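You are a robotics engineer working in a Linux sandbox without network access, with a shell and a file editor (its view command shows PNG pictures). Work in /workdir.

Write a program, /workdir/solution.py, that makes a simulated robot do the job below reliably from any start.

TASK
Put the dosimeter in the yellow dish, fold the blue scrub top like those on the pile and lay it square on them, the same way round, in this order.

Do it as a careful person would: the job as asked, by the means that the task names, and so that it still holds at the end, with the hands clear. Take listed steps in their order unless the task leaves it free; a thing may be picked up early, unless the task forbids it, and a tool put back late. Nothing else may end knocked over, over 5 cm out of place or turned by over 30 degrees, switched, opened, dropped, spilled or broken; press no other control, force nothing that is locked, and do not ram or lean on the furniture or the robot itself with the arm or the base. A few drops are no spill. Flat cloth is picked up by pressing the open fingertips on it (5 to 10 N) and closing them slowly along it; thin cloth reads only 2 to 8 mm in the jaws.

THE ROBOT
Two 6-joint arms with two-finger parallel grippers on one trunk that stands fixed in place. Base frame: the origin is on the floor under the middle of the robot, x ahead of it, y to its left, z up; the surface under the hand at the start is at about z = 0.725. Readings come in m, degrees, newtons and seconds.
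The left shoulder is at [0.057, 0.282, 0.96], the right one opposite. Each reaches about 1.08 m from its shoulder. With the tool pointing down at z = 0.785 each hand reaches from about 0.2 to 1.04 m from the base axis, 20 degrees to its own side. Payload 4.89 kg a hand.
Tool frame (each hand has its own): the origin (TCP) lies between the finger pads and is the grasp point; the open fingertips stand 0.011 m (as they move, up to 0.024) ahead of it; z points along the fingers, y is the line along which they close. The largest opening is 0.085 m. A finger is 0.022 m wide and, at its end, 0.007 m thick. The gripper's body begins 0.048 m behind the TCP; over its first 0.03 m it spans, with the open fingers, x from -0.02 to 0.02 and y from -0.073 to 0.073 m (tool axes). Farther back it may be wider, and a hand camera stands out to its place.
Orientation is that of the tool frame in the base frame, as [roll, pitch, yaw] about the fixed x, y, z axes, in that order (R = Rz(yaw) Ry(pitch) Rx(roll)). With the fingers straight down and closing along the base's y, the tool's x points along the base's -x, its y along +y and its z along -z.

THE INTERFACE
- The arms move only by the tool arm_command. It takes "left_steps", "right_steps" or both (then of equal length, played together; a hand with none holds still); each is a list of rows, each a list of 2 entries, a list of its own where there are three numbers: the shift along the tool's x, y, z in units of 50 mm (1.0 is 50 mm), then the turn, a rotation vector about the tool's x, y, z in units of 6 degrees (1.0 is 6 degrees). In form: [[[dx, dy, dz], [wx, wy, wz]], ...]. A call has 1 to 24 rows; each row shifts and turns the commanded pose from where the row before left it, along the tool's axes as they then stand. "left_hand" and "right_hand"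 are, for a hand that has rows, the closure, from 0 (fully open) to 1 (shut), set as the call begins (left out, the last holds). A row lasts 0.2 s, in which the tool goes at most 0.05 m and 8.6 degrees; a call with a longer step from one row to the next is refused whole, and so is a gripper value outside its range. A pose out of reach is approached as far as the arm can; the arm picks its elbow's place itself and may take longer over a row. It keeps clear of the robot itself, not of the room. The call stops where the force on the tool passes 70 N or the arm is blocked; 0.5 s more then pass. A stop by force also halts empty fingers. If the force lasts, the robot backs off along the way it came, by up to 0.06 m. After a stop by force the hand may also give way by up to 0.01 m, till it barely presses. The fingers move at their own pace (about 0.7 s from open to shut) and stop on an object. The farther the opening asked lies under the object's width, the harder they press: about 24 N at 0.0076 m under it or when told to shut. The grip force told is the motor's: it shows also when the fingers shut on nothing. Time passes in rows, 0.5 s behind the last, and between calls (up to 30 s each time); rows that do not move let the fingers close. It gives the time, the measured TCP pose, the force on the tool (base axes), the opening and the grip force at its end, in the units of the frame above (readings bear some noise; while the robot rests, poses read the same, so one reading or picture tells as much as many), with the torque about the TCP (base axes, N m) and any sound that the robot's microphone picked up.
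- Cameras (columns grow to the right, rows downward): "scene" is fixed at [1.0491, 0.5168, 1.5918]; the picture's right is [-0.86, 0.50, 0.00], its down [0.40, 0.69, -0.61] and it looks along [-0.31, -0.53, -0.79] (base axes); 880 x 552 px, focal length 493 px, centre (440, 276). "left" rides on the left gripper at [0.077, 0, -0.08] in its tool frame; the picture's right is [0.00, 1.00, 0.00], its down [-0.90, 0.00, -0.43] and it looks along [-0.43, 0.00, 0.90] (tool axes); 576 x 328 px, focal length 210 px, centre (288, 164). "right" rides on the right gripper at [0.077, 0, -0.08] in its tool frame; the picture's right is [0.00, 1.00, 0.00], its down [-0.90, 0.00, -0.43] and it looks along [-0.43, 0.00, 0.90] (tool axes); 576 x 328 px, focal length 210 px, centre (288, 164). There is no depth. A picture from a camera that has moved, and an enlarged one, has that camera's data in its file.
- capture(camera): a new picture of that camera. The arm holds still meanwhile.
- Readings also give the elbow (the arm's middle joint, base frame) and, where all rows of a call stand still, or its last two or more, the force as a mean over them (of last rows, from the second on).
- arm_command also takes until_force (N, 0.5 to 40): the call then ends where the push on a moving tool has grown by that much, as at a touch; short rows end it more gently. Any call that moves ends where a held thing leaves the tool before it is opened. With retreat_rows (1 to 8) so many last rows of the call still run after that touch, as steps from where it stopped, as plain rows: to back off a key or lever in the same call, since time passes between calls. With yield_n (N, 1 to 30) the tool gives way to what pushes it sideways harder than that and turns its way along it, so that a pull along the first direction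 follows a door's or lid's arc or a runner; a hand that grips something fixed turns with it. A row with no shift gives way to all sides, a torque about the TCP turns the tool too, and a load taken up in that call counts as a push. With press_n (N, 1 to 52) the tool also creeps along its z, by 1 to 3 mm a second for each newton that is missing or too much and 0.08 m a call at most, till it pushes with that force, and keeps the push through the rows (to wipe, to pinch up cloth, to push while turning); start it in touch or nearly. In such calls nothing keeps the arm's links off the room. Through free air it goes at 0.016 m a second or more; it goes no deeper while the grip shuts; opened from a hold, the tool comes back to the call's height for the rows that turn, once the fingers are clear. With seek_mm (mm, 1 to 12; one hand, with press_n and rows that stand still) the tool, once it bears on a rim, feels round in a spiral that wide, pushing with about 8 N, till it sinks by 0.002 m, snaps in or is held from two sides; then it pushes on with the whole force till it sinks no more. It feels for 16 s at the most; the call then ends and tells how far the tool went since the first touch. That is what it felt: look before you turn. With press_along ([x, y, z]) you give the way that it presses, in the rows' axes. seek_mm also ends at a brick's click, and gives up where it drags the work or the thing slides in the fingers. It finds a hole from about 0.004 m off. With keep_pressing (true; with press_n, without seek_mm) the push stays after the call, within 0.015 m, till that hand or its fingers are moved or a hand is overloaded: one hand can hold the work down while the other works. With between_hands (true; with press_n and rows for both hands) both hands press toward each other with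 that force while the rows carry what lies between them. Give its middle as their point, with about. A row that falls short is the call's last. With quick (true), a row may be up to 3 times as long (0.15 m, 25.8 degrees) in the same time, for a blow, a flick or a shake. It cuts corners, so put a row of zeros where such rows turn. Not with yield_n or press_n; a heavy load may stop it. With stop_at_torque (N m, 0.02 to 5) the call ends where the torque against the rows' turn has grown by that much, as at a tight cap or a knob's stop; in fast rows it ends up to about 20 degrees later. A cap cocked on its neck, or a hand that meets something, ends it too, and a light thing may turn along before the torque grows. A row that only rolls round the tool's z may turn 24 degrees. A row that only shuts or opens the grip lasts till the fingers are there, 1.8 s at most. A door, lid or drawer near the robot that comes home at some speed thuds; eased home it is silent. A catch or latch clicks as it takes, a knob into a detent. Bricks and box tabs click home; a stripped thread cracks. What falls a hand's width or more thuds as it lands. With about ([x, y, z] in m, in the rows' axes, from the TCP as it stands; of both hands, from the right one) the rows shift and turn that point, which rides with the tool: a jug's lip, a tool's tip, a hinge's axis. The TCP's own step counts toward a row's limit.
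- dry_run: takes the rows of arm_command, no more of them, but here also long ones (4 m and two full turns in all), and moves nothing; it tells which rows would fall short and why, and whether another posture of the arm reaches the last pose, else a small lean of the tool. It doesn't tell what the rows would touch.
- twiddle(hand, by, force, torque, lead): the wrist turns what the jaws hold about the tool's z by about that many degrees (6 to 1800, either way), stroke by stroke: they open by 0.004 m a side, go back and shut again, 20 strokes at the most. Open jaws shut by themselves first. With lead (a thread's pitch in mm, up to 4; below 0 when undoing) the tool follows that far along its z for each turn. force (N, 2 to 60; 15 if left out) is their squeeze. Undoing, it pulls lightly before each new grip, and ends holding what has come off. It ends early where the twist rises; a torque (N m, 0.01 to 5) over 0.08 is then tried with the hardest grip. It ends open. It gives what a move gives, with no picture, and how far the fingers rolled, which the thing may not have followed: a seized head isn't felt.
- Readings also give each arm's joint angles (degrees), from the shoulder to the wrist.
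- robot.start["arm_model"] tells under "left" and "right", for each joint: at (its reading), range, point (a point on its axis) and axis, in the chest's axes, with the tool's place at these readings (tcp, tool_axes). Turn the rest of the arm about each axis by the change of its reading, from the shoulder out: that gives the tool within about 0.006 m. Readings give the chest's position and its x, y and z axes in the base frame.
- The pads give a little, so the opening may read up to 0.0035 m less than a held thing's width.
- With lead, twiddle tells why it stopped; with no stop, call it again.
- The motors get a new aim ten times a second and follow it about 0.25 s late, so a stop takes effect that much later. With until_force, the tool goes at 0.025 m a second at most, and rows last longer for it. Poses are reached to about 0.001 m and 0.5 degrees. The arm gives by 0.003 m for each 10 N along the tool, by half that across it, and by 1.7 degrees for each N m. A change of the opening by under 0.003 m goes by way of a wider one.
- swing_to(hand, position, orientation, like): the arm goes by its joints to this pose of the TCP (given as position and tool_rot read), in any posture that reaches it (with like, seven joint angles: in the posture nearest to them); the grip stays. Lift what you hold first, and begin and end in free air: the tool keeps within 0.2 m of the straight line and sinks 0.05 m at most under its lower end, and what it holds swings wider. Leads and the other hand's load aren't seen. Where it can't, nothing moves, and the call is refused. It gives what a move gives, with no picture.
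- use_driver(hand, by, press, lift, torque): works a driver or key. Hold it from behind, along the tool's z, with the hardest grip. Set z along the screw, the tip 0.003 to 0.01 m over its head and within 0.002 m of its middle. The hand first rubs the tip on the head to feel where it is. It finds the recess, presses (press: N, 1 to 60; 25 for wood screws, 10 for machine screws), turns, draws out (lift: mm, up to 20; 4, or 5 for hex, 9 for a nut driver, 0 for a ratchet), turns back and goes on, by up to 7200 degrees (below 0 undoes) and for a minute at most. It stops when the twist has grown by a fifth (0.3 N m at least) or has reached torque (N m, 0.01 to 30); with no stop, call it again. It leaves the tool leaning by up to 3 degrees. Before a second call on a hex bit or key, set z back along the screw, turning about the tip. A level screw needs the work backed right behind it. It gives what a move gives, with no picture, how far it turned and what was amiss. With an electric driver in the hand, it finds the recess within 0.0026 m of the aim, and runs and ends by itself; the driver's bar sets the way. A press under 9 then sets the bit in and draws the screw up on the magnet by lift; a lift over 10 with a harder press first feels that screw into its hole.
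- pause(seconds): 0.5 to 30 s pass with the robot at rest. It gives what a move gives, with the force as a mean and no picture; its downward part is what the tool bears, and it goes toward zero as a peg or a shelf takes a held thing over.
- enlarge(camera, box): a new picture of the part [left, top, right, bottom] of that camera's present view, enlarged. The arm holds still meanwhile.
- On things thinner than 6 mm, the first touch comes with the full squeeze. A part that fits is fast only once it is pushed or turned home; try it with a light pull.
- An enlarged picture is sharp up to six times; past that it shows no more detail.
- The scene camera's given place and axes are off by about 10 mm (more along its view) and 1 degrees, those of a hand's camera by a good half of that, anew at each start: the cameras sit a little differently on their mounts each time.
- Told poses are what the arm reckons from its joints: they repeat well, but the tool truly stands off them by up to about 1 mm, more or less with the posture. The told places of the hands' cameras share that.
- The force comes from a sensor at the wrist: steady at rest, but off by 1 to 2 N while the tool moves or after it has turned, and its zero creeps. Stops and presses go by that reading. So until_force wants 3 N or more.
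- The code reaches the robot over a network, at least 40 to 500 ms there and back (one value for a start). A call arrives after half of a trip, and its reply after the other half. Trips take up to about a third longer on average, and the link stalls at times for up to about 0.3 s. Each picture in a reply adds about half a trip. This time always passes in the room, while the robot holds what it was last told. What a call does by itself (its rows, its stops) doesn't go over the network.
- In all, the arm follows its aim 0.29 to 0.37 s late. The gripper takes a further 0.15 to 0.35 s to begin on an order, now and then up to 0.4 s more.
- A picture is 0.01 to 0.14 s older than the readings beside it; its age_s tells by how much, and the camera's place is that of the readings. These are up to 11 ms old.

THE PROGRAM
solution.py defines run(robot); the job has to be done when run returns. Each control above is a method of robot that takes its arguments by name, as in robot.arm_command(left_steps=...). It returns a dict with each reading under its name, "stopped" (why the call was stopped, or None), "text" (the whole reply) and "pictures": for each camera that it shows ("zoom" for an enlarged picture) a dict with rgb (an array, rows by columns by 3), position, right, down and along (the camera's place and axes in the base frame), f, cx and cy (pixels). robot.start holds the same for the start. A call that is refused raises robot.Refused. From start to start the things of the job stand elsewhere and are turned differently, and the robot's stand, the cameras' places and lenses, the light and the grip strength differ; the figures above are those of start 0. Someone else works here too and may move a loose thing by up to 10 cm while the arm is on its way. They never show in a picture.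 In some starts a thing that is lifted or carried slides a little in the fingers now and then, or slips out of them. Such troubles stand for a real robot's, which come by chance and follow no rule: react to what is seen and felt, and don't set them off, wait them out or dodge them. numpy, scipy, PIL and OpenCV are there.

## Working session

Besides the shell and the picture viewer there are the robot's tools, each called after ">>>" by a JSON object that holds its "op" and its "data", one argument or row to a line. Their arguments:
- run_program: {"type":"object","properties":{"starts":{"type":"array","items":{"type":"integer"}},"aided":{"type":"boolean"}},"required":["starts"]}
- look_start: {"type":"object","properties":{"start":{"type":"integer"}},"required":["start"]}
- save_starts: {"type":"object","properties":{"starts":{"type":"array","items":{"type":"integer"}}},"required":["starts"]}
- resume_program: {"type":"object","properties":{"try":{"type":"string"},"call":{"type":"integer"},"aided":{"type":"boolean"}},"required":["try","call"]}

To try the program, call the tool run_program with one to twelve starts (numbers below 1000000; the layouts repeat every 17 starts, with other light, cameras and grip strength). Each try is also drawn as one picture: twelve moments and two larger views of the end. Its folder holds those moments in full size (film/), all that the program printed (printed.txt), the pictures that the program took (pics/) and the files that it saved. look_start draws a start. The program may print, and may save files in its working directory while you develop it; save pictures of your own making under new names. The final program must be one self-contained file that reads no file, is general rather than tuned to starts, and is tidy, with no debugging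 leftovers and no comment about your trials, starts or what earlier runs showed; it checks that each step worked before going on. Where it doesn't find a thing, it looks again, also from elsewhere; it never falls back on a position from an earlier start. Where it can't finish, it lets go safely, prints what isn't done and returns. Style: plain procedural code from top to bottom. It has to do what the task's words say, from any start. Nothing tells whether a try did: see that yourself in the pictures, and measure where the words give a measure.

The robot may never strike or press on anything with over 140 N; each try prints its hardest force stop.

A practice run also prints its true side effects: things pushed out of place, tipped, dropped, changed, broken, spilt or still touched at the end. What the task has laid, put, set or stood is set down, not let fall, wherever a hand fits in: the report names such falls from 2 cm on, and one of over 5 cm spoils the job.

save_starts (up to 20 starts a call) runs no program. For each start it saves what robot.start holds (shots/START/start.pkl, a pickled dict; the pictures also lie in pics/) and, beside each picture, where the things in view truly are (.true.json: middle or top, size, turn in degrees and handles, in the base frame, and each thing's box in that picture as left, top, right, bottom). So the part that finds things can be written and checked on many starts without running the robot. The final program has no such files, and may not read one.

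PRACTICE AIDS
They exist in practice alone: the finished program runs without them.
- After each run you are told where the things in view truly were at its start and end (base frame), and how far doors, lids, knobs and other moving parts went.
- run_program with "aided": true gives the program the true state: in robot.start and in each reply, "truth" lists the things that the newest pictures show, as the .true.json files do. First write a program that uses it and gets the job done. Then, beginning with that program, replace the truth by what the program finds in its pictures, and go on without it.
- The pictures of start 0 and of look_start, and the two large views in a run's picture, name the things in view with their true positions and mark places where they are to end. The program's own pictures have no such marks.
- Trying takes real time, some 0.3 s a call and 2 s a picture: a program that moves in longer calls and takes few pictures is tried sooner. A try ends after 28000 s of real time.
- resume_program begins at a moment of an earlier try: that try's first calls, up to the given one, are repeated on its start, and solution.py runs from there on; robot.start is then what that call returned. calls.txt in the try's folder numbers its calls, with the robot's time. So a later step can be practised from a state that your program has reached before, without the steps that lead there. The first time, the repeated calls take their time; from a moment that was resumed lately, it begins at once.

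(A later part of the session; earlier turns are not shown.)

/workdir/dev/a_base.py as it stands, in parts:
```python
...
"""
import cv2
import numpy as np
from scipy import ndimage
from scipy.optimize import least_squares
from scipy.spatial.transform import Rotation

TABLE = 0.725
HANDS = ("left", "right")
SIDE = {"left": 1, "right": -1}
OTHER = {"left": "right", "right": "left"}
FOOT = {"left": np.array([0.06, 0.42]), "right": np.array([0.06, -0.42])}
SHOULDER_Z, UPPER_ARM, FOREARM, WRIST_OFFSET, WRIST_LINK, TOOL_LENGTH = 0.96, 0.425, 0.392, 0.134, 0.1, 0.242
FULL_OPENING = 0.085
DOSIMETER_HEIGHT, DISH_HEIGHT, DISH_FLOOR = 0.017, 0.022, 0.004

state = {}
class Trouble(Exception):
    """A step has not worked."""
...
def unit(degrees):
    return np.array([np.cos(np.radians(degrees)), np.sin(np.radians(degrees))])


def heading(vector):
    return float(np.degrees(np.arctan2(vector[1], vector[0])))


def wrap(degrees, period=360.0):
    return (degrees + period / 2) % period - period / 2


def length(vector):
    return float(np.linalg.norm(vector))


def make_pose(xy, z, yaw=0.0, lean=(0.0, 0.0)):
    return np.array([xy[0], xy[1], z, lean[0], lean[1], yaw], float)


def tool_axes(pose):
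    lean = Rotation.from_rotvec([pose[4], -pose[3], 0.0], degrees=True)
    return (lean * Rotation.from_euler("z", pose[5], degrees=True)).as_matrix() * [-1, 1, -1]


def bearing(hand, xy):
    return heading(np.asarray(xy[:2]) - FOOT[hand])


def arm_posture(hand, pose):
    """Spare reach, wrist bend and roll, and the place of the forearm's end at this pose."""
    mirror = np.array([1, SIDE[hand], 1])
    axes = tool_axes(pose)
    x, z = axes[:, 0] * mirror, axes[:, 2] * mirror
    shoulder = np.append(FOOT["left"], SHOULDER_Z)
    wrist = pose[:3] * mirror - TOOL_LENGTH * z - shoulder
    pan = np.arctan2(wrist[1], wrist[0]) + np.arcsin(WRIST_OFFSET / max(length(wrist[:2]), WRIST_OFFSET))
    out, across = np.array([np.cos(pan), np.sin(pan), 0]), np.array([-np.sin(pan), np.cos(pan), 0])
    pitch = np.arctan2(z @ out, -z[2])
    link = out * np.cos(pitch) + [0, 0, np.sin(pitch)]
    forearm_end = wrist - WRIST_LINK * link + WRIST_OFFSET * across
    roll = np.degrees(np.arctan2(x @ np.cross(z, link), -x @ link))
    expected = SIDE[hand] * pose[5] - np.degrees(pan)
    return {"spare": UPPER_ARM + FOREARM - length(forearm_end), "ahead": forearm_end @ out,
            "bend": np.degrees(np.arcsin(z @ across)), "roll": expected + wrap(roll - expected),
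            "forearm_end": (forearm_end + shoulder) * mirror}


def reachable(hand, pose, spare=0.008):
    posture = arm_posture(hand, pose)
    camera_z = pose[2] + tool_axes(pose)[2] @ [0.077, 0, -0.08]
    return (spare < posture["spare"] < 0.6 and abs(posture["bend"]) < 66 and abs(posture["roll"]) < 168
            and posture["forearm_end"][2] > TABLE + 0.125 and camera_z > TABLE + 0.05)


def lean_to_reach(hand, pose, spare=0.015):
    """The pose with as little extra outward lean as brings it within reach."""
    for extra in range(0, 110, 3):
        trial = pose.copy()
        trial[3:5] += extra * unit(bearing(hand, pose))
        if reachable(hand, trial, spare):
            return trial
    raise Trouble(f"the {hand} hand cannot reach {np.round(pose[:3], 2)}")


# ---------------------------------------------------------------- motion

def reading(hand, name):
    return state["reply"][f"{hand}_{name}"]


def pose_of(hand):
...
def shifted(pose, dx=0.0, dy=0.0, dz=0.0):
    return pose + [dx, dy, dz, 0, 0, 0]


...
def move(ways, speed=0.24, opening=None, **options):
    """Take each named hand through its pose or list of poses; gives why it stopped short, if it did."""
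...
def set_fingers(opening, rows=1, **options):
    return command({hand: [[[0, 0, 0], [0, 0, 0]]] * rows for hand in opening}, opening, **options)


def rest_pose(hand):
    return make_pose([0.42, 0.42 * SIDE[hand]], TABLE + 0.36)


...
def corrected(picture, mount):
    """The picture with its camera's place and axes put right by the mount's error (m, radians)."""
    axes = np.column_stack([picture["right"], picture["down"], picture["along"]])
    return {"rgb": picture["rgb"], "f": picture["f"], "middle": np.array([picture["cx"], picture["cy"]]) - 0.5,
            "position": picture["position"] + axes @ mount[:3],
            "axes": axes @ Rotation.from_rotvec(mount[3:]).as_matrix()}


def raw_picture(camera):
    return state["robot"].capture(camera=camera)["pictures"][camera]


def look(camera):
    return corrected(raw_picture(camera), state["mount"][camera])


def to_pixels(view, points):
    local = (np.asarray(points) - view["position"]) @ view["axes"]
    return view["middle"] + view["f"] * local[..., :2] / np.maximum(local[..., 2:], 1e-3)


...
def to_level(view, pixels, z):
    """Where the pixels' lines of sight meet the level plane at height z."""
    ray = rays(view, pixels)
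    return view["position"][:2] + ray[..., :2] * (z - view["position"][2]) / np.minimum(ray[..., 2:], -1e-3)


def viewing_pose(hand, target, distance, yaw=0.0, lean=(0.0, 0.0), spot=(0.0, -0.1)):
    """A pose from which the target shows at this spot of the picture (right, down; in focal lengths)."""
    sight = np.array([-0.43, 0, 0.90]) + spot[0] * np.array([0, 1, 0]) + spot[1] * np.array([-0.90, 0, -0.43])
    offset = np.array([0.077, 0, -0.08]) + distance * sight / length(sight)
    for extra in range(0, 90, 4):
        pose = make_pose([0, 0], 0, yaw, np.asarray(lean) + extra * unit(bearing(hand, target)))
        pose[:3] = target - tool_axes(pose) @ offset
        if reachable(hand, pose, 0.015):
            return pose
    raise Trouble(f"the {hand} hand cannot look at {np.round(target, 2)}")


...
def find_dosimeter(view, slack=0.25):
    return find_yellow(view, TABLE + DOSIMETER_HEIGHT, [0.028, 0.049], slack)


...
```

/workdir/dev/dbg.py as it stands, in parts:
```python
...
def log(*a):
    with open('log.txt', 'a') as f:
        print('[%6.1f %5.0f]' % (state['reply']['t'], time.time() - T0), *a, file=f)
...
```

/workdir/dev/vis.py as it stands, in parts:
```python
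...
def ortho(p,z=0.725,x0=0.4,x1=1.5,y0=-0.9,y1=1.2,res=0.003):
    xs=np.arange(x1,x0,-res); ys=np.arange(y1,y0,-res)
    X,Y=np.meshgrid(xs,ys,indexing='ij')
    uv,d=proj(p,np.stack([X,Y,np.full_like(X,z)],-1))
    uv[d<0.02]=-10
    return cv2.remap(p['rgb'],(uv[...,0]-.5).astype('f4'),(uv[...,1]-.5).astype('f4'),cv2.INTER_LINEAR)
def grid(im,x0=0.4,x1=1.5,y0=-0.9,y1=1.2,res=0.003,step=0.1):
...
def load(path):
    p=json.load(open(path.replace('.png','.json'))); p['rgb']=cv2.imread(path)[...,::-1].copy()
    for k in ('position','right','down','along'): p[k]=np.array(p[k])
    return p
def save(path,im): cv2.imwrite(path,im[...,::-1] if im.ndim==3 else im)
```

View /workdir/pics/s.png

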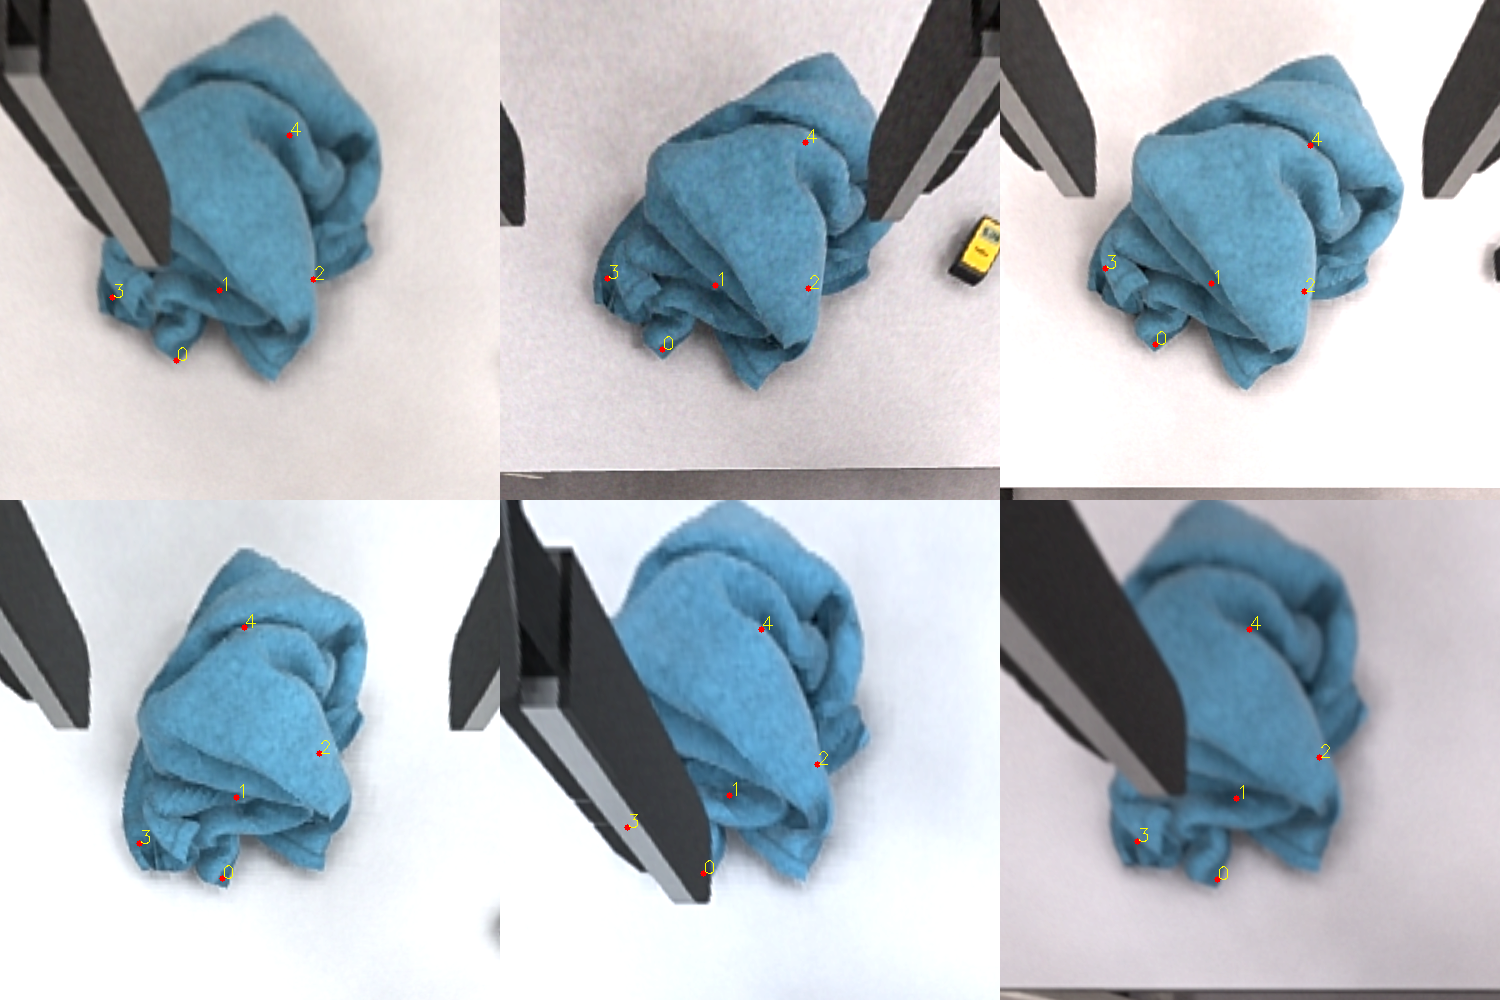

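```bash
cd /workdir; cat > dev/b_see.py <<'E'


# ---------------------------------------------------------------- the bench and the cloth in pictures

PILE_HEIGHT = 0.039
CELL = 0.002
GRID = np.stack(np.meshgrid(np.arange(0.4, 1.3, CELL), np.arange(-0.9, 1.1, CELL), indexing="ij"), -1)

# Half of the top's edge, from the back of the neck round to the hem: (across, down from the neck points).
HALF_TOP = np.array([(0, 0.016), (0.04, 0.012), (0.074, 0), (0.086, 0.015), (0.14, 0.039), (0.2, 0.068),
                     (0.36, 0.186), (0.255, 0.297), (0.22, 0.272), (0.225, 0.6), (0, 0.6)])
NECK_WIDTH = 0.146


def blueness(rgb):
    red, _, blue = cv2.GaussianBlur(rgb.astype(np.float32), (0, 0), 0.6).transpose(2, 0, 1)
    return (blue - red) / (blue + red + 12)


def sample(view, image, points, z):
    """The image's values where these points of the level plane at height z show in the view."""
    points = np.concatenate([points, np.full_like(points[..., :1], z)], -1)
    pixels = to_pixels(view, points).astype(np.float32)
    return cv2.remap(image.astype(np.float32), pixels, None, cv2.INTER_LINEAR)


def cloth_map(view, z):
    blue = blueness(view["rgb"])
    return sample(view, blue - np.percentile(blue, 35), GRID, z) > 0.13


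def to_cells(points):
    return np.round((np.asarray(points) - GRID[0, 0])[..., ::-1] / CELL).astype(np.int32)


def resampled(line, step):
    along = np.append(0, np.cumsum(np.linalg.norm(np.diff(line, axis=0), axis=1)))
    return np.stack([np.interp(np.arange(0, along[-1], step), along, line[:, k]) for k in (0, 1)], -1)


def outlines(mask):
    """The anticlockwise outlines of a map's large patches, the largest first."""
    mask = cv2.morphologyEx(mask.astype(np.uint8), cv2.MORPH_CLOSE, np.ones((3, 3)))
    found = []
    for contour in sorted(cv2.findContours(mask, cv2.RETR_EXTERNAL, cv2.CHAIN_APPROX_NONE)[0],
                          key=cv2.contourArea, reverse=True):
        if cv2.contourArea(contour) * CELL ** 2 > 0.02:
            line = ndimage.gaussian_filter1d(GRID[contour[:, 0, 1], contour[:, 0, 0]], 1.0, axis=0, mode="wrap")
            found.append(resampled(np.vstack([line, line[:1]]), CELL))
    return found


def frame(degrees):
    """Rows: the way across a garment (to the left when its collar is ahead) and the way down it."""
    return np.array([unit(degrees + 90), -unit(degrees)])


def place(garment, points):
    return garment["origin"] + np.asarray(points) @ frame(garment["heading"])


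def local(garment, points):
    return (np.asarray(points) - garment["origin"]) @ frame(garment["heading"]).T


def find_bench_edge(view):
    """The bench's near edge as x = a y + b: the farthest long, sharp, straight step in brightness."""
    grey = np.log(cv2.GaussianBlur(view["rgb"].mean(2), (0, 0), 0.8) + 8)
    ys = view["position"][1] + np.linspace(-0.3, 0.3, 61)
    xs = np.arange(0.49, 0.68, 0.002)
    best = (0.0, None)
    for slope in np.linspace(-0.09, 0.09, 19):
        lines = np.stack(np.broadcast_arrays(xs[:, None] + slope * (ys - ys.mean()), ys), -1)
        shades = sample(view, grey, lines, TABLE)
        steps = np.abs(np.median((shades[4:] - shades[:-4]) * (shades[:-4] > 2), axis=1))
        peaks = np.flatnonzero((steps > 0.04) & (steps == ndimage.maximum_filter1d(steps, 15)))
        if len(peaks) and steps[peaks[-1]] > best[0]:
            best = (steps[peaks[-1]], np.array([slope, xs[peaks[-1] + 2] - slope * ys.mean()]))
    return best[1]


def fit_rectangle(outline, degrees):
    """The rectangle, headed about this way, that the middle parts of the outline's four sides follow."""
    box = {"origin": (outline.min(0) + outline.max(0)) / 2, "heading": degrees}
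    for _ in range(3):
        points = local(box, outline)
        low, high = points.min(0), points.max(0)
        share = (points - low) / (high - low)
        sides = [points[(np.abs(share[:, 1] - 0.55) < 0.33) & (np.abs(share[:, 0] - k) < 0.5)] for k in (0, 1)]
        ends = [points[(np.abs(share[:, 0] - 0.5) < 0.2) & (np.abs(share[:, 1] - k) < 0.5)] for k in (0, 1)]
        (right, left), (top, bottom) = [np.median(s[:, 0]) for s in sides], [np.median(e[:, 1]) for e in ends]
        top -= HALF_TOP[1, 1]
        slope = np.mean([np.polyfit(side[:, 1], side[:, 0], 1)[0] for side in sides])
        box = {"origin": place(box, [(left + right) / 2, top]), "heading": box["heading"] + np.degrees(slope),
               "width": left - right, "length": bottom - top}
    return box


def find_pile(view):
    """The blue patch that is a rectangle of a folded garment's size, or None."""
    for outline in outlines(cloth_map(view, TABLE + 0.8 * PILE_HEIGHT)):
        _, size, angle = cv2.minAreaRect(outline.astype(np.float32))
        if (0.24 < min(size) < 0.35 and 0.33 < max(size) < 0.45
                and cv2.contourArea(outline.astype(np.float32)) > 0.86 * size[0] * size[1]):
            return fit_rectangle(outline, wrap(angle if size[0] > size[1] else angle + 90, 180))
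    return None


def corners(box, margin=0.0):
    half, bottom = box["width"] / 2 + margin, box["length"] + margin
    return place(box, [(half, -margin), (half, bottom), (-half, bottom), (-half, -margin)])


def find_loose_cloth(view):
    """The outline of the cloth beside the pile, or None."""
    mask = cloth_map(view, TABLE + 0.004).astype(np.uint8)
    foot = corners(state["pile"], 0.012)
    top = to_level(view, to_pixels(view, np.column_stack([foot, [TABLE + PILE_HEIGHT] * 4])), TABLE)
    cv2.fillConvexPoly(mask, cv2.convexHull(to_cells(np.vstack([foot, top]))), 0)
    return next(iter(outlines(mask)), None)


def directions(line, reach, mode="wrap"):
    index = np.arange(len(line))
    way = np.take(line, index + reach, 0, mode=mode) - np.take(line, index - reach, 0, mode=mode)
    return way / np.maximum(np.linalg.norm(way, axis=1, keepdims=True), 1e-9)


def fit_collar(outline):
    """Where on the outline the collar lies with its shoulders, or None.

    "clear" tells how far from the middle each shoulder's edge follows the outline, left one first.
    """
    half = resampled(HALF_TOP[:7], 0.004)
    pattern = np.vstack([half[:0:-1] * [-1, 1], half])
    pattern_ways, ways = directions(pattern, 1, "clip"), directions(outline, 2)
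    out = np.abs(pattern[:, 0])
    weight = np.select([out < 0.1, out < 0.2], [2.0, 1.0], 0.3)
    slack = 0.003 + 0.06 * np.maximum(out - 0.06, 0)
    tree = cKDTree(outline)

    def match(top, widen):
        distance, nearest = tree.query(place(top, pattern))
        alike = np.sum(pattern_ways @ frame(top["heading"]) * ways[nearest], 1)
        return np.exp(-(distance / slack / widen) ** 2 - 12 * (1 - alike) / widen), nearest

    guesses = []
    for k in range(0, len(outline), 2):
        ahead = np.take(outline, np.arange(k + 70, k + 86), 0, mode="wrap")
        other = ahead[np.argmin(np.abs(np.linalg.norm(ahead - outline[k], axis=1) - NECK_WIDTH))]
        guesses.append({"origin": (outline[k] + other) / 2, "heading": heading(other - outline[k]) - 90})
    guesses = sorted(guesses, key=lambda top: -weight @ match(top, 2.0)[0])[:25]
    for top in guesses:
        for widen in (2.5, 2.0, 1.5, 1.2, 1.0, 1.0):
            fit, nearest = match(top, widen)
            normal, arm = ways[nearest] @ [[0, 1], [-1, 0]], place(top, pattern) - top["origin"]
            rows = np.column_stack([normal, np.sum(arm * ways[nearest], 1)])
            gaps = np.sum((outline[nearest] - place(top, pattern)) * normal, 1)
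            trust = np.sqrt(fit * weight) * slack.min() / slack
            step = np.linalg.lstsq(rows * trust[:, None], gaps * trust, rcond=1e-3)[0]
            top.update(origin=top["origin"] + step[:2], heading=wrap(top["heading"] + np.degrees(step[2])))
        fit = match(top, 1.0)[0]
        points = [fit[(np.abs(out - 0.07) < 0.018) & (pattern[:, 0] * side > 0)].mean() for side in (1, -1)]
        top["score"] = weight @ fit / weight.sum() * min(1.0, max(points) / 0.7)
    top = max(guesses, key=lambda guess: guess["score"])
    lost = ndimage.uniform_filter1d(match(top, 2.0)[0], 5) < 0.35
    top["clear"] = [out[lost & (pattern[:, 0] * side > 0.1)].min(initial=out.max()) for side in (1, -1)]
    return top if top["score"] > 0.0 else None


def neckline_contrast(view, top, z):
    """How much darker than its sides the seam of a front neckline shows under this collar."""
    angles, depths = np.radians(np.linspace(-55, 55, 41)), np.arange(0.05, 0.12, 0.001)[:, None]
    arcs = np.stack([(depths - 0.012) * np.sin(angles), 0.012 + (depths - 0.012) * np.cos(angles)], -1)
    shades = np.log(sample(view, view["rgb"][..., 1:].mean(2), place(top, arcs), z) + 1)
    shades = ndimage.gaussian_filter(shades, (1.5, 2))
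    return np.median(np.minimum(shades[:-14], shades[14:]) - shades[7:-7], axis=1).max()
E
sed -i 's/^from scipy.spatial.transform import Rotation/from scipy.spatial import cKDTree\nfrom scipy.spatial.transform import Rotation/' dev/a_base.py
cat > dev/lib.py <<'E'
import sys,glob,os; sys.path.insert(0,'/workdir/dev')
from vis import *
for _f in sorted(glob.glob('/workdir/dev/[a-d]_*.py')): exec(compile(open(_f).read(),_f,'exec'))
def V(path,mount=np.zeros(6)): return corrected(load(path),mount)
def top_image(v,z=TABLE,gain=1.4):
    im=np.clip(sample(v,v['rgb'],GRID,z)*gain,0,255).astype('u1'); return im
def draw(im,pts,col,closed=False): cv2.polylines(im,[to_cells(pts)],closed,col,1)
def draw_top(im,top,col=(255,0,0)):
    draw(im,place(top,np.vstack([HALF_TOP,HALF_TOP[::-1]*[-1,1]])),col)
def crop(im,y,half=0.55,text=''):
    c=int((y-GRID[0,0,1])/CELL); n=int(half/CELL); im=np.pad(im,((0,0),(n,n),(0,0)))[:400,c:c+2*n][::-1,::-1].copy()
    for i,t in enumerate(text.split('\n')): cv2.putText(im,t,(3,12+13*i),0,.42,(255,0,0),1)
    return im
def tile(ims,cols,out='/workdir/pics/s.png'):
    ims=list(ims)
    while len(ims)%cols: ims.append(ims[0]*0)
    save(out,np.vstack([np.hstack(ims[i:i+cols]) for i in range(0,len(ims),cols)]))
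E
cat > /tmp/f.py <<'E'
exec(open('/workdir/dev/lib.py').read())
import time
ims=[]
for f in ('004_start4/pics/020_left','004_start12/pics/024_left','004_start0/pics/027_left','004_start3/pics/025_left','004_start1/pics/028_left','004_start13/pics/025_left'):
    v=V('/workdir/runs/'+f+'.png'); t=time.time()
    p=find_pile(v); print(f,p,find_bench_edge(v))
    if p is None: p={'origin':np.array([1.04,-0.2]),'heading':2,'width':.286,'length':.372}
    state['pile']=p
    o=find_loose_cloth(v); top=fit_collar(o); print(top,neckline_contrast(v,top,TABLE),neckline_contrast(v,p,TABLE+.035),time.time()-t, cv2.contourArea(o.astype('f4'),True))
    im=top_image(v); draw(im,o,(255,255,0)); draw_top(im,top); draw(im,corners(p),(0,255,0),True)
    ims.append(crop(im,p['origin'][1]+.42,text='%.2f %s'%(top['score'],np.round(top['clear'],2))))
tile(ims,3)
for s in range(17):
    print(s,[np.round(e,3) if e is not None else e for e in [find_bench_edge(V(f'/workdir/shots/{s}/pics/000_{c}.png')) for c in HANDS]])
E
python3 /tmp/f.py
```

```text
004_start4/pics/020_left {'origin': array([ 0.9506895 , -0.06874076]), 'heading': np.float64(4.563836454496994), 'width': np.float64(0.29200143482736074), 'length': np.float64(0.3486970573618791)} [0.    0.564]
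{'origin': array([0.88974814, 0.52046632]), 'heading': np.float64(2.0027982092073557), 'score': np.float64(0.1715919086480263), 'clear': [np.float64(0.10111043325349485), np.float64(0.17371128436867533)]} -0.023389816 0.01887703 0.23229527473449707 0.07840328918975725
004_start12/pics/024_left {'origin': array([ 1.00455268, -0.11710968]), 'heading': np.float64(2.31489900513615), 'width': np.float64(0.31268101911621005), 'length': np.float64(0.3692328722474969)} [0.01     0.543494]
{'origin': array([0.82102421, 0.23942669]), 'heading': np.float64(-128.16167847829595), 'score': np.float64(0.6166071396780044), 'clear': [np.float64(0.10111043325349485), np.float64(0.35999613564554767)]} 0.0032892227 -0.005721569 0.3305089473724365 0.1472394321818049
004_start0/pics/027_left {'origin': array([ 1.01837228, -0.19345516]), 'heading': np.float64(10.615496764334402), 'width': np.float64(0.3025828662721618), 'length': np.float64(0.35665937735111397)} [0.    0.614]
{'origin': array([0.71931942, 0.23099405]), 'heading': np.float64(-140.608524107662), 'score': np.float64(0.7574019080341626), 'clear': [np.float64(0.2473237284241976), np.float64(0.35355771237575623)]} 0.002614975 0.011793137 0.27191591262817383 0.14164887751549493
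004_start3/pics/025_left None [0.    0.562]
{'origin': array([0.71228579, 0.03909546]), 'heading': np.float64(131.27185048209594), 'score': np.float64(0.1537418847610781), 'clear': [np.float64(0.10111043325349485), np.float64(0.10111043325349485)]} -0.010716915 0.0023264885 0.3203740119934082 0.10831961940711074
004_start1/pics/028_left {'origin': array([ 1.01590605, -0.19463365]), 'heading': np.float64(-1.452626951024358), 'width': np.float64(0.299539849478141), 'length': np.float64(0.355892259044476)} [-0.03      0.606554]
{'origin': array([0.58004094, 0.26473408]), 'heading': np.float64(176.56688253595502), 'score': np.float64(0.22076806604737792), 'clear': [np.float64(0.12304191042038103), np.float64(0.10111043325349485)]} -0.0004377365 0.054250717 0.34795284271240234 0.21252122115499272
004_start13/pics/025_left {'origin': array([ 1.00823757, -0.48683806]), 'heading': np.float64(3.84347227862914), 'width': np.float64(0.30845035679024346), 'length': np.float64(0.36031245138138474)} [-0.01      0.563147]
{'origin': array([0.62761809, 0.22783079]), 'heading': np.float64(141.58278981975377), 'score': np.float64(0.17746322490273597), 'clear': [np.float64(0.34068086583617335), np.float64(0.10111043325349485)]} 0.0051665306 0.022856236 0.3606560230255127 0.2370406304064614
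0 [array([0.   , 0.616]), array([0.01 , 0.615])]
1 [array([0.   , 0.604]), array([0.   , 0.616])]
2 [array([-0.02 ,  0.569]), array([0.05 , 0.561])]
3 [array([0.  , 0.56]), array([0.   , 0.548])]
4 [array([0.01 , 0.558]), array([0.09 , 0.622])]
5 [array([0.   , 0.612]), array([0.01 , 0.627])]
6 [array([0.01 , 0.607]), array([0.   , 0.602])]
7 [array([-0.01 ,  0.561]), array([0.01 , 0.571])]
8 [array([0.   , 0.556]), array([0.04 , 0.551])]
9 [array([0.01 , 0.557]), array([0.   , 0.558])]
10 [array([0.   , 0.606]), array([0.   , 0.606])]
11 [array([-0.01 ,  0.665]), array([0.01 , 0.661])]
12 [array([0.   , 0.554]), array([0.01 , 0.565])]
13 [array([-0.01 ,  0.563]), array([0.09 , 0.695])]
14 [array([-0.01 ,  0.615]), array([-0.01 ,  0.614])]
15 [array([0.01 , 0.566]), array([-0.01 ,  0.565])]
16 [array([0.   , 0.558]), array([0.   , 0.564])]
```

View /workdir/pics/s.png

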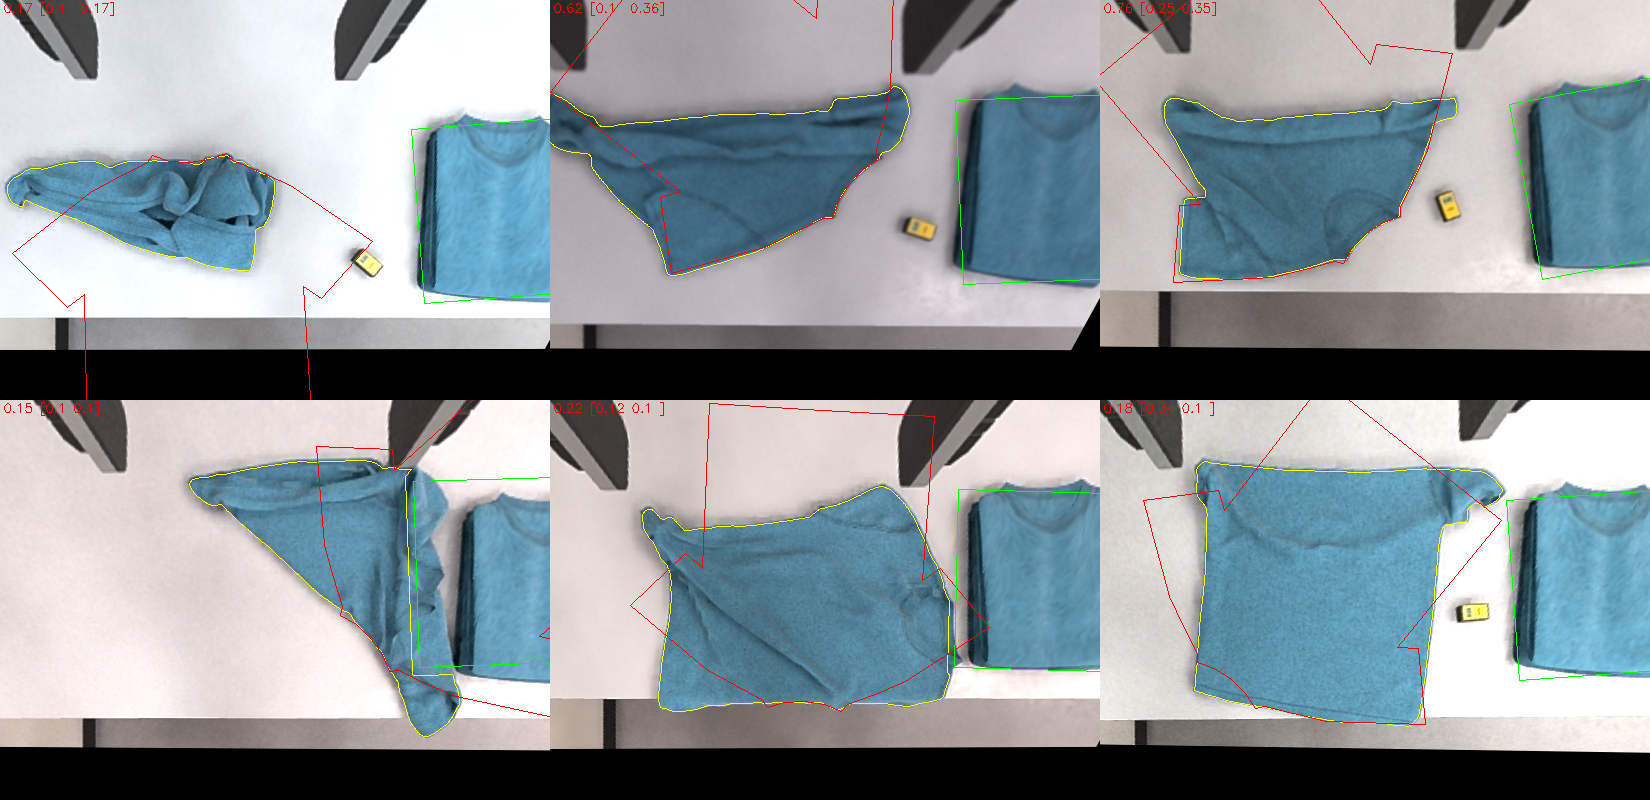

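```bash
cd /workdir; cat > /tmp/g.py <<'E'
exec(open('/workdir/dev/lib.py').read())
ims=[]
U=np.stack(np.meshgrid(np.arange(-.125,.125,.0005),np.arange(-.02,.14,.0005)),-1)
for f,top in (('004_start12/pics/024_left',{'origin': np.array([0.82102421, 0.23942669]), 'heading':-128.16}),('004_start0/pics/027_left',{'origin': np.array([0.71931942, 0.23099405]), 'heading':-140.6}),('004_start1/pics/028_left',{'origin': np.array([0.75, -0.045]), 'heading':-84})):
    v=V('/workdir/runs/'+f+'.png'); im=np.clip(sample(v,v['rgb'],place(top,U),TABLE+.004)*2.2-60,0,255).astype('u1')[:320,:500].copy()
    for k in range(6): cv2.line(im,(0,40+k*100),(500,40+k*100),(255,255,0)); cv2.line(im,(50+k*100,0),(50+k*100,320),(255,255,0))
    ims.append(im)
for s in (6,11,16):
    p=load(f'/workdir/shots/{s}/pics/000_scene.png'); k=dict(x0=.5,x1=1.3,y0=-.7,y1=.55,res=.0025)
    ims.append(grid(ortho(p,z=.755,**k),**k)[:320,:500]); print(s,find_pile(corrected(p,np.zeros(6))))
tile(ims,3)
E
python3 /tmp/g.py
```

```text
6 {'origin': array([ 1.05243232, -0.19708809]), 'heading': np.float64(5.8138339756141955), 'width': np.float64(0.2960635232658464), 'length': np.float64(0.35054794580821297)}
11 {'origin': array([ 1.08918727, -0.16958995]), 'heading': np.float64(1.2035970439132044), 'width': np.float64(0.28757457553597465), 'length': np.float64(0.364374810382845)}
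16 {'origin': array([ 1.04646984, -0.06268793]), 'heading': np.float64(1.2937811005694484), 'width': np.float64(0.29520152356270224), 'length': np.float64(0.3572279359342836)}
```

View /workdir/pics/s.png

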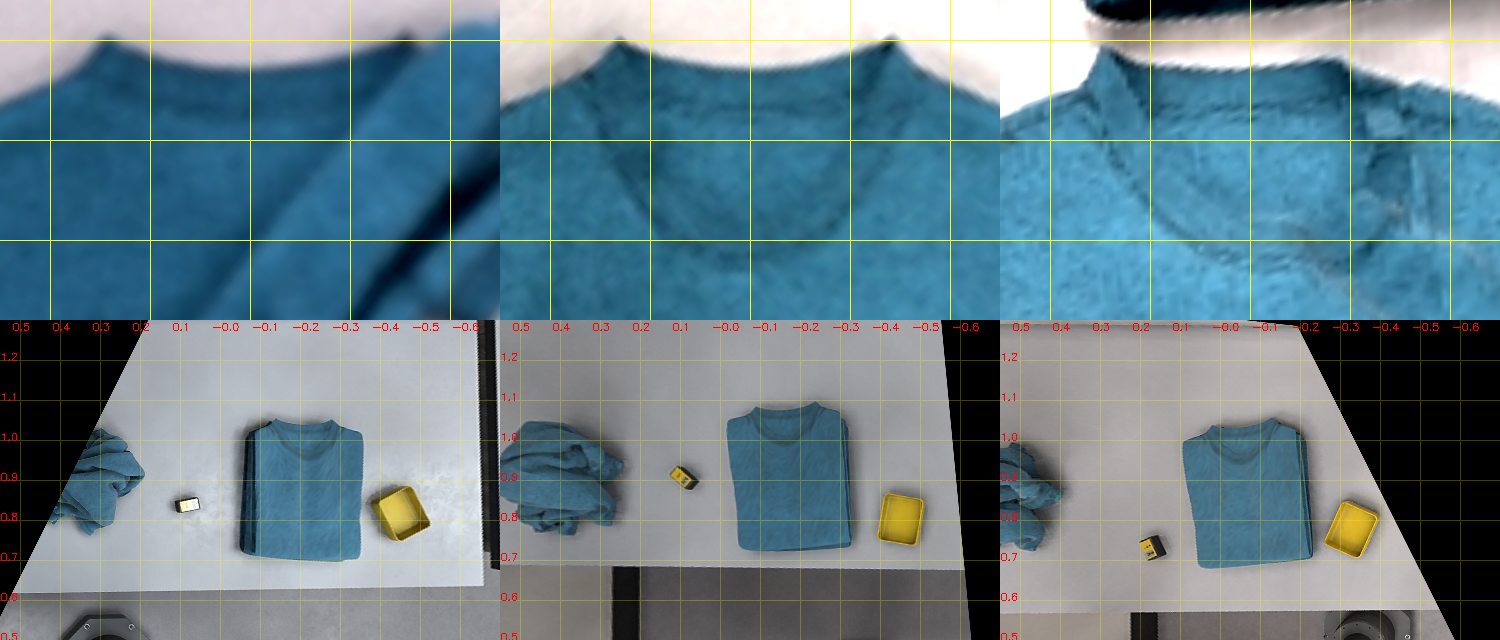

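```bash
cd /workdir; python3 - <<'E'
import re
s=open('dev/a_base.py').read()
old=s[s.index('def tool_axes'):s.index('def bearing')]
s=s.replace(old,'''def tool_axes(pose):
    lean, yaw = (cv2.Rodrigues(np.radians(turn))[0] for turn in ([pose[4], -pose[3], 0.0], [0.0, 0.0, pose[5]]))
    return lean @ yaw * [-1, 1, -1]


def tip_pose(xy, z, yaw=0.0, lean=(0.0, 0.0)):
    """The pose that has the fingertips at this place, with their lowest corner at height z."""
    pose = make_pose(xy, z, yaw, lean)
    axes = tool_axes(pose)
    pose[:3] += [0, 0, FINGER_WIDTH / 2 * abs(axes[2, 0])] - FINGERTIP * axes[:, 2]
    return pose


def tip_of(pose):
    return pose[:3] + FINGERTIP * tool_axes(pose)[:, 2]


''')
old=s[s.index('def arm_posture'):s.index('# ---------------------------------------------------------------- motion')]
s=s.replace(old,'''def arm_posture(hand, pose):
    """Spare reach, wrist bend and roll at this pose, and the places of the arm's joints from the TCP back."""
    mirror = np.array([1, SIDE[hand], 1])
    axes = tool_axes(pose)
    x, z = axes[:, 0] * mirror, axes[:, 2] * mirror
    shoulder = np.append(FOOT["left"], SHOULDER_Z)
    wrist = pose[:3] * mirror - TOOL_LENGTH * z - shoulder
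    pan = np.arctan2(wrist[1], wrist[0]) + np.arcsin(WRIST_OFFSET / max(length(wrist[:2]), WRIST_OFFSET))
    out, across = np.array([np.cos(pan), np.sin(pan), 0]), np.array([-np.sin(pan), np.cos(pan), 0])
    pitch = np.arctan2(z @ out, -z[2])
    link = out * np.cos(pitch) + [0, 0, np.sin(pitch)]
    forearm_end = wrist - WRIST_LINK * link + WRIST_OFFSET * across
    stretch = length(forearm_end)
    rise = np.arctan2(forearm_end[2], forearm_end @ out) + np.arccos(
        np.clip((UPPER_ARM ** 2 + stretch ** 2 - FOREARM ** 2) / (2 * UPPER_ARM * stretch), -1, 1))
    elbow = UPPER_ARM * (out * np.cos(rise) + [0, 0, np.sin(rise)])
    roll = np.degrees(np.arctan2(x @ np.cross(z, link), -x @ link))
    expected = SIDE[hand] * pose[5] - np.degrees(pan)
    joints = np.array([wrist + TOOL_LENGTH * z, wrist, wrist - WRIST_LINK * link, forearm_end, elbow])
    return {"spare": UPPER_ARM + FOREARM - stretch, "bend": np.degrees(np.arcsin(z @ across)),
            "roll": expected + wrap(roll - expected), "joints": (joints + shoulder) * mirror,
            "camera": pose[:3] + axes @ CAMERA}


def reachable(hand, pose, spare=0.012):
    posture = arm_posture(hand, pose)
    return (spare < posture["spare"] < 0.6 and abs(posture["bend"]) < 66 and abs(posture["roll"]) < 168
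            and posture["joints"][3, 2] > TABLE + 0.125 and posture["camera"][2] > min(pose[2] + 0.028, TABLE + 0.2))


def clearance(postures):
    """How far the two arms stay from each other, each taken as a chain of balls."""
    balls = [np.vstack([posture["camera"], resampled(posture["joints"], 0.04)[2:]]) for posture in postures]
    radii = [np.append(0.03, np.full(len(chain) - 1, 0.055)) for chain in balls]
    return (np.linalg.norm(balls[0][:, None] - balls[1], axis=2) - radii[0][:, None] - radii[1]).min()


def best_poses(choices):
    """For each hand one of its (cost, pose) choices: the cheapest within reach that keep the arms apart."""
    within = {}
    for hand, poses in choices.items():
        ranked = sorted(poses, key=lambda choice: choice[0])
        within[hand] = [(cost, pose, arm_posture(hand, pose)) for cost, pose in ranked if reachable(hand, pose)]
        if not within[hand]:
            raise Trouble(f"the {hand} hand cannot reach {np.round(ranked[0][1][:3], 2)}")
    for picks in sorted(itertools.product(*within.values()), key=lambda picks: sum(pick[0] for pick in picks)):
        if len(picks) == 1 or clearance([pick[2] for pick in picks]) > 0.025:
            return {hand: pick[1] for hand, pick in zip(within, picks)}
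    raise Trouble("the arms would be in each other's way")


def grip_choices(xy, z, closing, turns=(0,)):
    """Ways to set both fingertips down at a place, closing along this direction or one turned from it."""
    return [(abs(lean) + abs(turn) + abs(yaw) / 30, tip_pose(xy, z, yaw + turn, lean * unit(yaw + turn)))
            for yaw in wrap(closing - 90, 180) + np.array([-180, 0, 180]) for turn in turns
            for lean in range(-36, 37, 6)]


def carry_choices(hand, point, yaw):
    """Ways to have the fingertips at a point in the air with about this yaw."""
    outward = bearing(hand, point)
    return [(lean + abs(aside) / 4 + abs(turn), tip_pose(point, point[2], yaw + turn, lean * unit(outward + aside)))
            for lean in range(0, 91, 6) for aside in (0, -40, 40) for turn in (0, -30, 30, -60, 60)]


''')
s=s.replace('import cv2\n','import itertools\n\nimport cv2\n',1)
s=s.replace('FULL_OPENING = 0.085\n','FULL_OPENING, FINGERTIP, FINGER_WIDTH = 0.085, 0.022, 0.022\nCAMERA = np.array([0.077, 0, -0.08])\n')
s=s.replace('offset = np.array([0.077, 0, -0.08]) + distance','offset = CAMERA + distance')
s=s.replace('''def look(camera):
    return corrected(raw_picture(camera), state["mount"][camera])
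''','''def raw_close_up(camera, view, point, radius):
    """An enlarged picture of what lies within the radius round a point of the camera's present view."""
    size = np.array(view["rgb"].shape[1::-1])
    half = np.clip(view["f"] * radius / length(point - view["position"]), 28, size[1] / 2) * size / size[1]
    middle = np.clip(to_pixels(view, point), half, size - half)
    box = np.round(np.concatenate([middle - half, middle + half])).astype(int).tolist()
    return state["robot"].enlarge(camera=camera, box=box)["pictures"]["zoom"]


def look(camera):
    return corrected(raw_picture(camera), state["mount"][camera])


def look_closer(camera, view, point, radius):
    return corrected(raw_close_up(camera, view, point, radius), state["mount"][camera])
''')
open('dev/a_base.py','w').write(s)

s=open('dev/b_see.py').read()
old=s[s.index('def neckline_contrast'):]
s=s.replace(old,'''def neckline_contrast(view, top, z):
    """How much darker than the cloth round it the seam of a front neckline shows under this collar."""
    seam = resampled(np.vstack([FRONT_NECKLINE[:0:-1] * [-1, 1], FRONT_NECKLINE]), 0.003)
    outward = directions(seam, 3, "clip") @ [[0, 1], [-1, 0]]
    contrasts = []
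    for aside in np.linspace(-0.012, 0.012, 7):
        arcs = seam + [aside, 0] + np.arange(-0.016, 0.018, 0.001)[:, None, None] * outward
        shades = np.log(sample(view, view["rgb"][..., 1:].mean(2), place(top, arcs), z) + 1)
        shades = ndimage.gaussian_filter(shades, (1.5, 2))
        contrasts.append(np.percentile(shades[14:] - shades[7:-7], 30, axis=1).max())
    return max(contrasts)
''')
s=s.replace('NECK_WIDTH = 0.146\n','FRONT_NECKLINE = np.array([(0, 0.112), (0.025, 0.107), (0.05, 0.088), (0.07, 0.058)])\nNECK_WIDTH = 0.146\n')
s=s.replace('if top["score"] > 0.0 else','if top["score"] > 0.36 else')
open('dev/b_see.py','w').write(s)
E
cat > dev/c_dosimeter.py <<'E'


# ---------------------------------------------------------------- looking round, and the dosimeter

LABEL_Z = TABLE + DOSIMETER_HEIGHT
SEARCH_SPOTS = (("right", (0.8, -0.3), 0), ("left", (0.8, 0.15), 0), ("right", (0.8, -0.1), 70),
                ("left", (0.8, -0.1), -70), ("right", (0.85, -0.6), -40), ("left", (0.85, 0.5), 40))
MOUNT_VIEWS = ((0, 0.45, (0, -0.1)), (80, 0.4, (-0.7, -0.2)), (80, 0.24, (0, -0.3)),
               (0, 0.24, (0, -0.1)), (-80, 0.24, (0, -0.3)), (-80, 0.4, (0.7, -0.2)))


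def view_from(hand, pose):
    """Take this hand to the pose and the other one out of the way, and look."""
    ways = {hand: pose, OTHER[hand]: rest_pose(OTHER[hand])}
    if move(ways, BRISK):
        for each in (OTHER[hand], hand):
            move({each: ways[each]})
    return look(hand)


def search(finder, name):
    """Look over the bench from one place after another until the finder finds its thing."""
    for hand, spot, yaw in SEARCH_SPOTS:
        view = view_from(hand, viewing_pose(hand, np.append(spot, TABLE), 0.5, yaw, spot=(0, -0.25)))
        found = finder(view)
        if found is None:
            found = finder(look_closer(hand, view, np.append(spot, TABLE), 0.2))
        if found is not None:
            return found
    raise Trouble(f"the {name} is nowhere to be seen")


def locate(hand, finder, name, last_seen, distance):
    """Find a thing from right above, beginning where it was last seen."""
    for yaw in (0, 50, -50, 0):
        target = np.append((last_seen or search(finder, name))["centre"], LABEL_Z)
        view = view_from(hand, viewing_pose(hand, target, distance, bearing(hand, target) + yaw, spot=(0, -0.25)))
        last_seen = finder(view)
        if last_seen and length(last_seen["centre"] - target[:2]) < 0.05:
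            return last_seen
    raise Trouble(f"the {name} cannot be made out")


def calibrate(hand, dosimeter):
    """Learn how the hand's camera sits on its mount from how the dosimeter shows from several sides."""
    for turn in (0, 20, -20):
        dosimeter = locate(hand, find_dosimeter, "dosimeter", dosimeter, 0.28)
        target = np.append(dosimeter["centre"], LABEL_Z)
        sightings = []
        for yaw, distance, spot in MOUNT_VIEWS:
            view = view_from(hand, viewing_pose(hand, target, distance, bearing(hand, target) + yaw + turn, spot=spot))
            picture = raw_close_up(hand, view, target, 0.09)
            view = corrected(picture, state["mount"][hand])
            found = find_dosimeter(view)
            if found:
                sightings.append((picture, to_pixels(view, np.append(found["centre"], LABEL_Z))))

        def misses(guess):
            angles = [(to_pixels(corrected(picture, guess[:6]), np.append(guess[6:], LABEL_Z)) - pixel) / picture["f"]
                      for picture, pixel in sightings]
            return np.concatenate([np.ravel(angles) / 0.002, guess[:3] / 0.006, guess[3:6] / 0.01])

        if len(sightings) >= 5:
            fit = least_squares(misses, np.append(np.zeros(6), target[:2]))
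            if np.abs(fit.fun[:-6]).max() < 3:
                state["mount"][hand] = fit.x[:6]
                break
    return dosimeter


def lower_until_touch(hand, pose):
    """Come down on the pose and a little beyond it; gives how far over it the touch came."""
    move({hand: shifted(pose, dz=-0.004)}, 0.04, until_force=4)
    return pose_of(hand)[2] - pose[2]


def carry_dosimeter(hand, grip, across, target, floor):
    """Take the dosimeter at this grip, carry it just clear of the pile and set it down at the target."""
    above = PILE_HEIGHT + 0.009
    move({hand: [shifted(grip, dz=0.1), shifted(grip, dz=0.035)]}, opening={hand: across + 0.026})
    if move({hand: grip}, 0.05, until_force=6):
        move({hand: shifted(grip, dz=0.1)})
        return
    set_fingers({hand: 0.0})
    if abs(reading(hand, "finger_gap") - across) < 0.008:
        turn = bearing(hand, target) - bearing(hand, grip)
        end = tip_pose(target, 0.0, grip[5] + turn, length(grip[3:5]) * unit(heading(grip[3:5]) + turn))
        end[2] = grip[2]
        if not move({hand: [shifted(grip, dz=above)] * 3 + [shifted(end, dz=above)] * 2}, 0.18):
            if lower_until_touch(hand, shifted(end, dz=floor)) > 0.013:
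                move({hand: [shifted(end, dz=above)] * 3 + [shifted(grip, dz=above)] * 2}, 0.18)
                lower_until_touch(hand, grip)
    set_fingers({hand: across + 0.012})
    move({hand: shifted(pose_of(hand), dz=0.1)})
    set_fingers({hand: FULL_OPENING})


def grip_on_dosimeter(hand, dosimeter):
    """The pose to take the dosimeter in, and its width between the fingers."""
    choices = grip_choices(dosimeter["centre"], TABLE + 0.003, dosimeter["along"] + 90, (0, 90))
    grip = best_poses({hand: choices})[hand]
    return grip, DOSIMETER_SIZE[int(abs(wrap(grip[5] - dosimeter["along"], 180)) > 45)]


def put_dosimeter_in_dish(dosimeter):
    dish = None
    for _ in range(8):
        dish = locate("right", find_dish, "dish", dish, 0.3)
        if holds_dosimeter(look("right"), dish):
            return
        dosimeter = locate("right", find_dosimeter, "dosimeter", dosimeter, 0.25)
        try:
            carry_dosimeter("right", *grip_on_dosimeter("right", dosimeter), dish["centre"], DISH_FLOOR)
        except Trouble:
            move({"right": rest_pose("right")}, BRISK)
            x, y = dosimeter["centre"]
            nearer = np.array([max(x - 0.15, bench_edge(y) + 0.06), y])
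            carry_dosimeter("left", *grip_on_dosimeter("left", dosimeter), nearer, 0.0)
    raise Trouble("the dosimeter does not get into the dish")
E
cat >> dev/a_base.py <<'E'


def holds_dosimeter(view, dish):
    """Whether the dosimeter's black case shows in the dish and keeps clear of its rim."""
    steps = np.linspace(-0.5, 0.5, 101)
    shares = np.stack(np.meshgrid(steps, steps), -1)
    points = place({"origin": dish["centre"], "heading": dish["along"]}, shares * dish["size"])
    red = sample(view, view["rgb"][..., 0], points, TABLE + DISH_HEIGHT)
    dark = (red < 0.45 * np.median(red)) & (np.abs(shares).max(2) < 0.45)
    return dark.mean() > 0.015 and np.abs(shares[dark].mean(0)).max() < 0.3
E
sed -i 's/^DOSIMETER_HEIGHT, DISH_HEIGHT, DISH_FLOOR = .*/DOSIMETER_SIZE, DOSIMETER_HEIGHT, DISH_HEIGHT, DISH_FLOOR = (0.032, 0.056), 0.017, 0.022, 0.004/' dev/a_base.py
cat > /tmp/g.py <<'E'
exec(open('/workdir/dev/lib.py').read())
for f,top in (('004_start12/pics/024_left',{'origin': np.array([0.82102421, 0.23942669]), 'heading':-128.16}),('004_start0/pics/027_left',{'origin': np.array([0.71931942, 0.23099405]), 'heading':-140.6}),('004_start1/pics/028_left',{'origin': np.array([0.75, -0.045]), 'heading':-84}),('004_start13/pics/025_left',{'origin': np.array([0.85, 0.045]), 'heading':0})):
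    print(neckline_contrast(V('/workdir/runs/'+f+'.png'),top,TABLE+.004))
E
python3 /tmp/g.py; ls runs/002_start4/pics | head -40; cat runs/002_start4/pics/*zoom*.json | head -30; python3 - <<'E'
import pickle
s=pickle.load(open('/workdir/shots/0/start.pkl','rb'))
for h in ('left','right'): print([j['range'] for j in (s['arm_model'][h]['joints'] if 'joints' in s['arm_model'][h] else [])] or s['arm_model'][h])
E
```

```text
0.0019922263
0.09896789
0.06301986
0.0048403265
000_left.json
000_left.png
000_right.json
000_right.png
000_scene.json
000_scene.png
002_zoom.json
002_zoom.png
007_scene.json
007_scene.png
009_scene.json
009_scene.png
010_right.json
010_right.png
011_left.json
011_left.png
{"position": [0.7318, -0.0949, 1.097], "right": [0.0024, 1.0, -0.0002], "down": [0.9832, -0.0024, 0.1827], "along": [0.1827, -0.0006, -0.9832], "f": 264.4, "cx": 285.5, "cy": 131.2, "age_s": 0.11}{'at': [1.08, 18.04, 0.0, 86.27, 104.34, 90.0, 1.04], 'range': [[-170.0, 170.0], [-95.0, 112.0], [0.0, 0.0], [2.0, 164.0], [-66.0, 273.0], [-170.0, 170.0], [-175.0, 175.0]], 'point': [[0.06, 0.42, 0.0], [0.0574, 0.282, 0.0], [0.0574, 0.282, 0.0], [0.1915, 0.4105, 0.4041], [0.5712, 0.4033, 0.3072], [0.5688, 0.2764, 0.3072], [0.6689, 0.2745, 0.2073]], 'axis': [[0.0, 0.0, -1.0], [0.0189, 0.9998, 0.0], [0.0, 0.0, 0.0], [0.0189, 0.9998, 0.0], [-0.0189, -0.9998, 0.0], [0.9998, -0.0189, 0.0005], [-0.0005, 0.0001, 1.0]], 'slides': [False, False, False, False, False, False, False], 'tcp': [0.669, 0.2745, 0.0652], 'tool_axes': [[-1.0, 0.0007, -0.0005], [0.0007, 1.0, -0.0001], [0.0005, -0.0001, -1.0]]}
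{'at': [0.94, 11.97, 0.0, 97.28, 109.19, 89.97, 0.97], 'range': [[-170.0, 170.0], [-95.0, 112.0], [0.0, 0.0], [2.0, 164.0], [-66.0, 273.0], [-170.0, 170.0], [-175.0, 175.0]], 'point': [[0.06, -0.42, 0.0], [0.0578, -0.282, 0.0], [0.0578, -0.282, 0.0], [0.148, -0.4116, 0.4158], [0.5181, -0.4055, 0.2865], [0.516, -0.2785, 0.2865], [0.6159, -0.2769, 0.1864]], 'axis': [[0.0, 0.0, 1.0], [-0.0163, 0.9999, 0.0], [0.0, 0.0, 0.0], [-0.0163, 0.9999, 0.0], [0.0163, -0.9999, 0.0], [-0.9999, -0.0163, 0.001], [-0.001, 0.0006, -1.0]], 'slides': [False, False, False, False, False, False, False], 'tcp': [0.6157, -0.2768, 0.0444], 'tool_axes': [[-1.0, 0.0006, 0.001], [0.0006, 1.0, 0.0006], [-0.001, 0.0006, -1.0]]}
```

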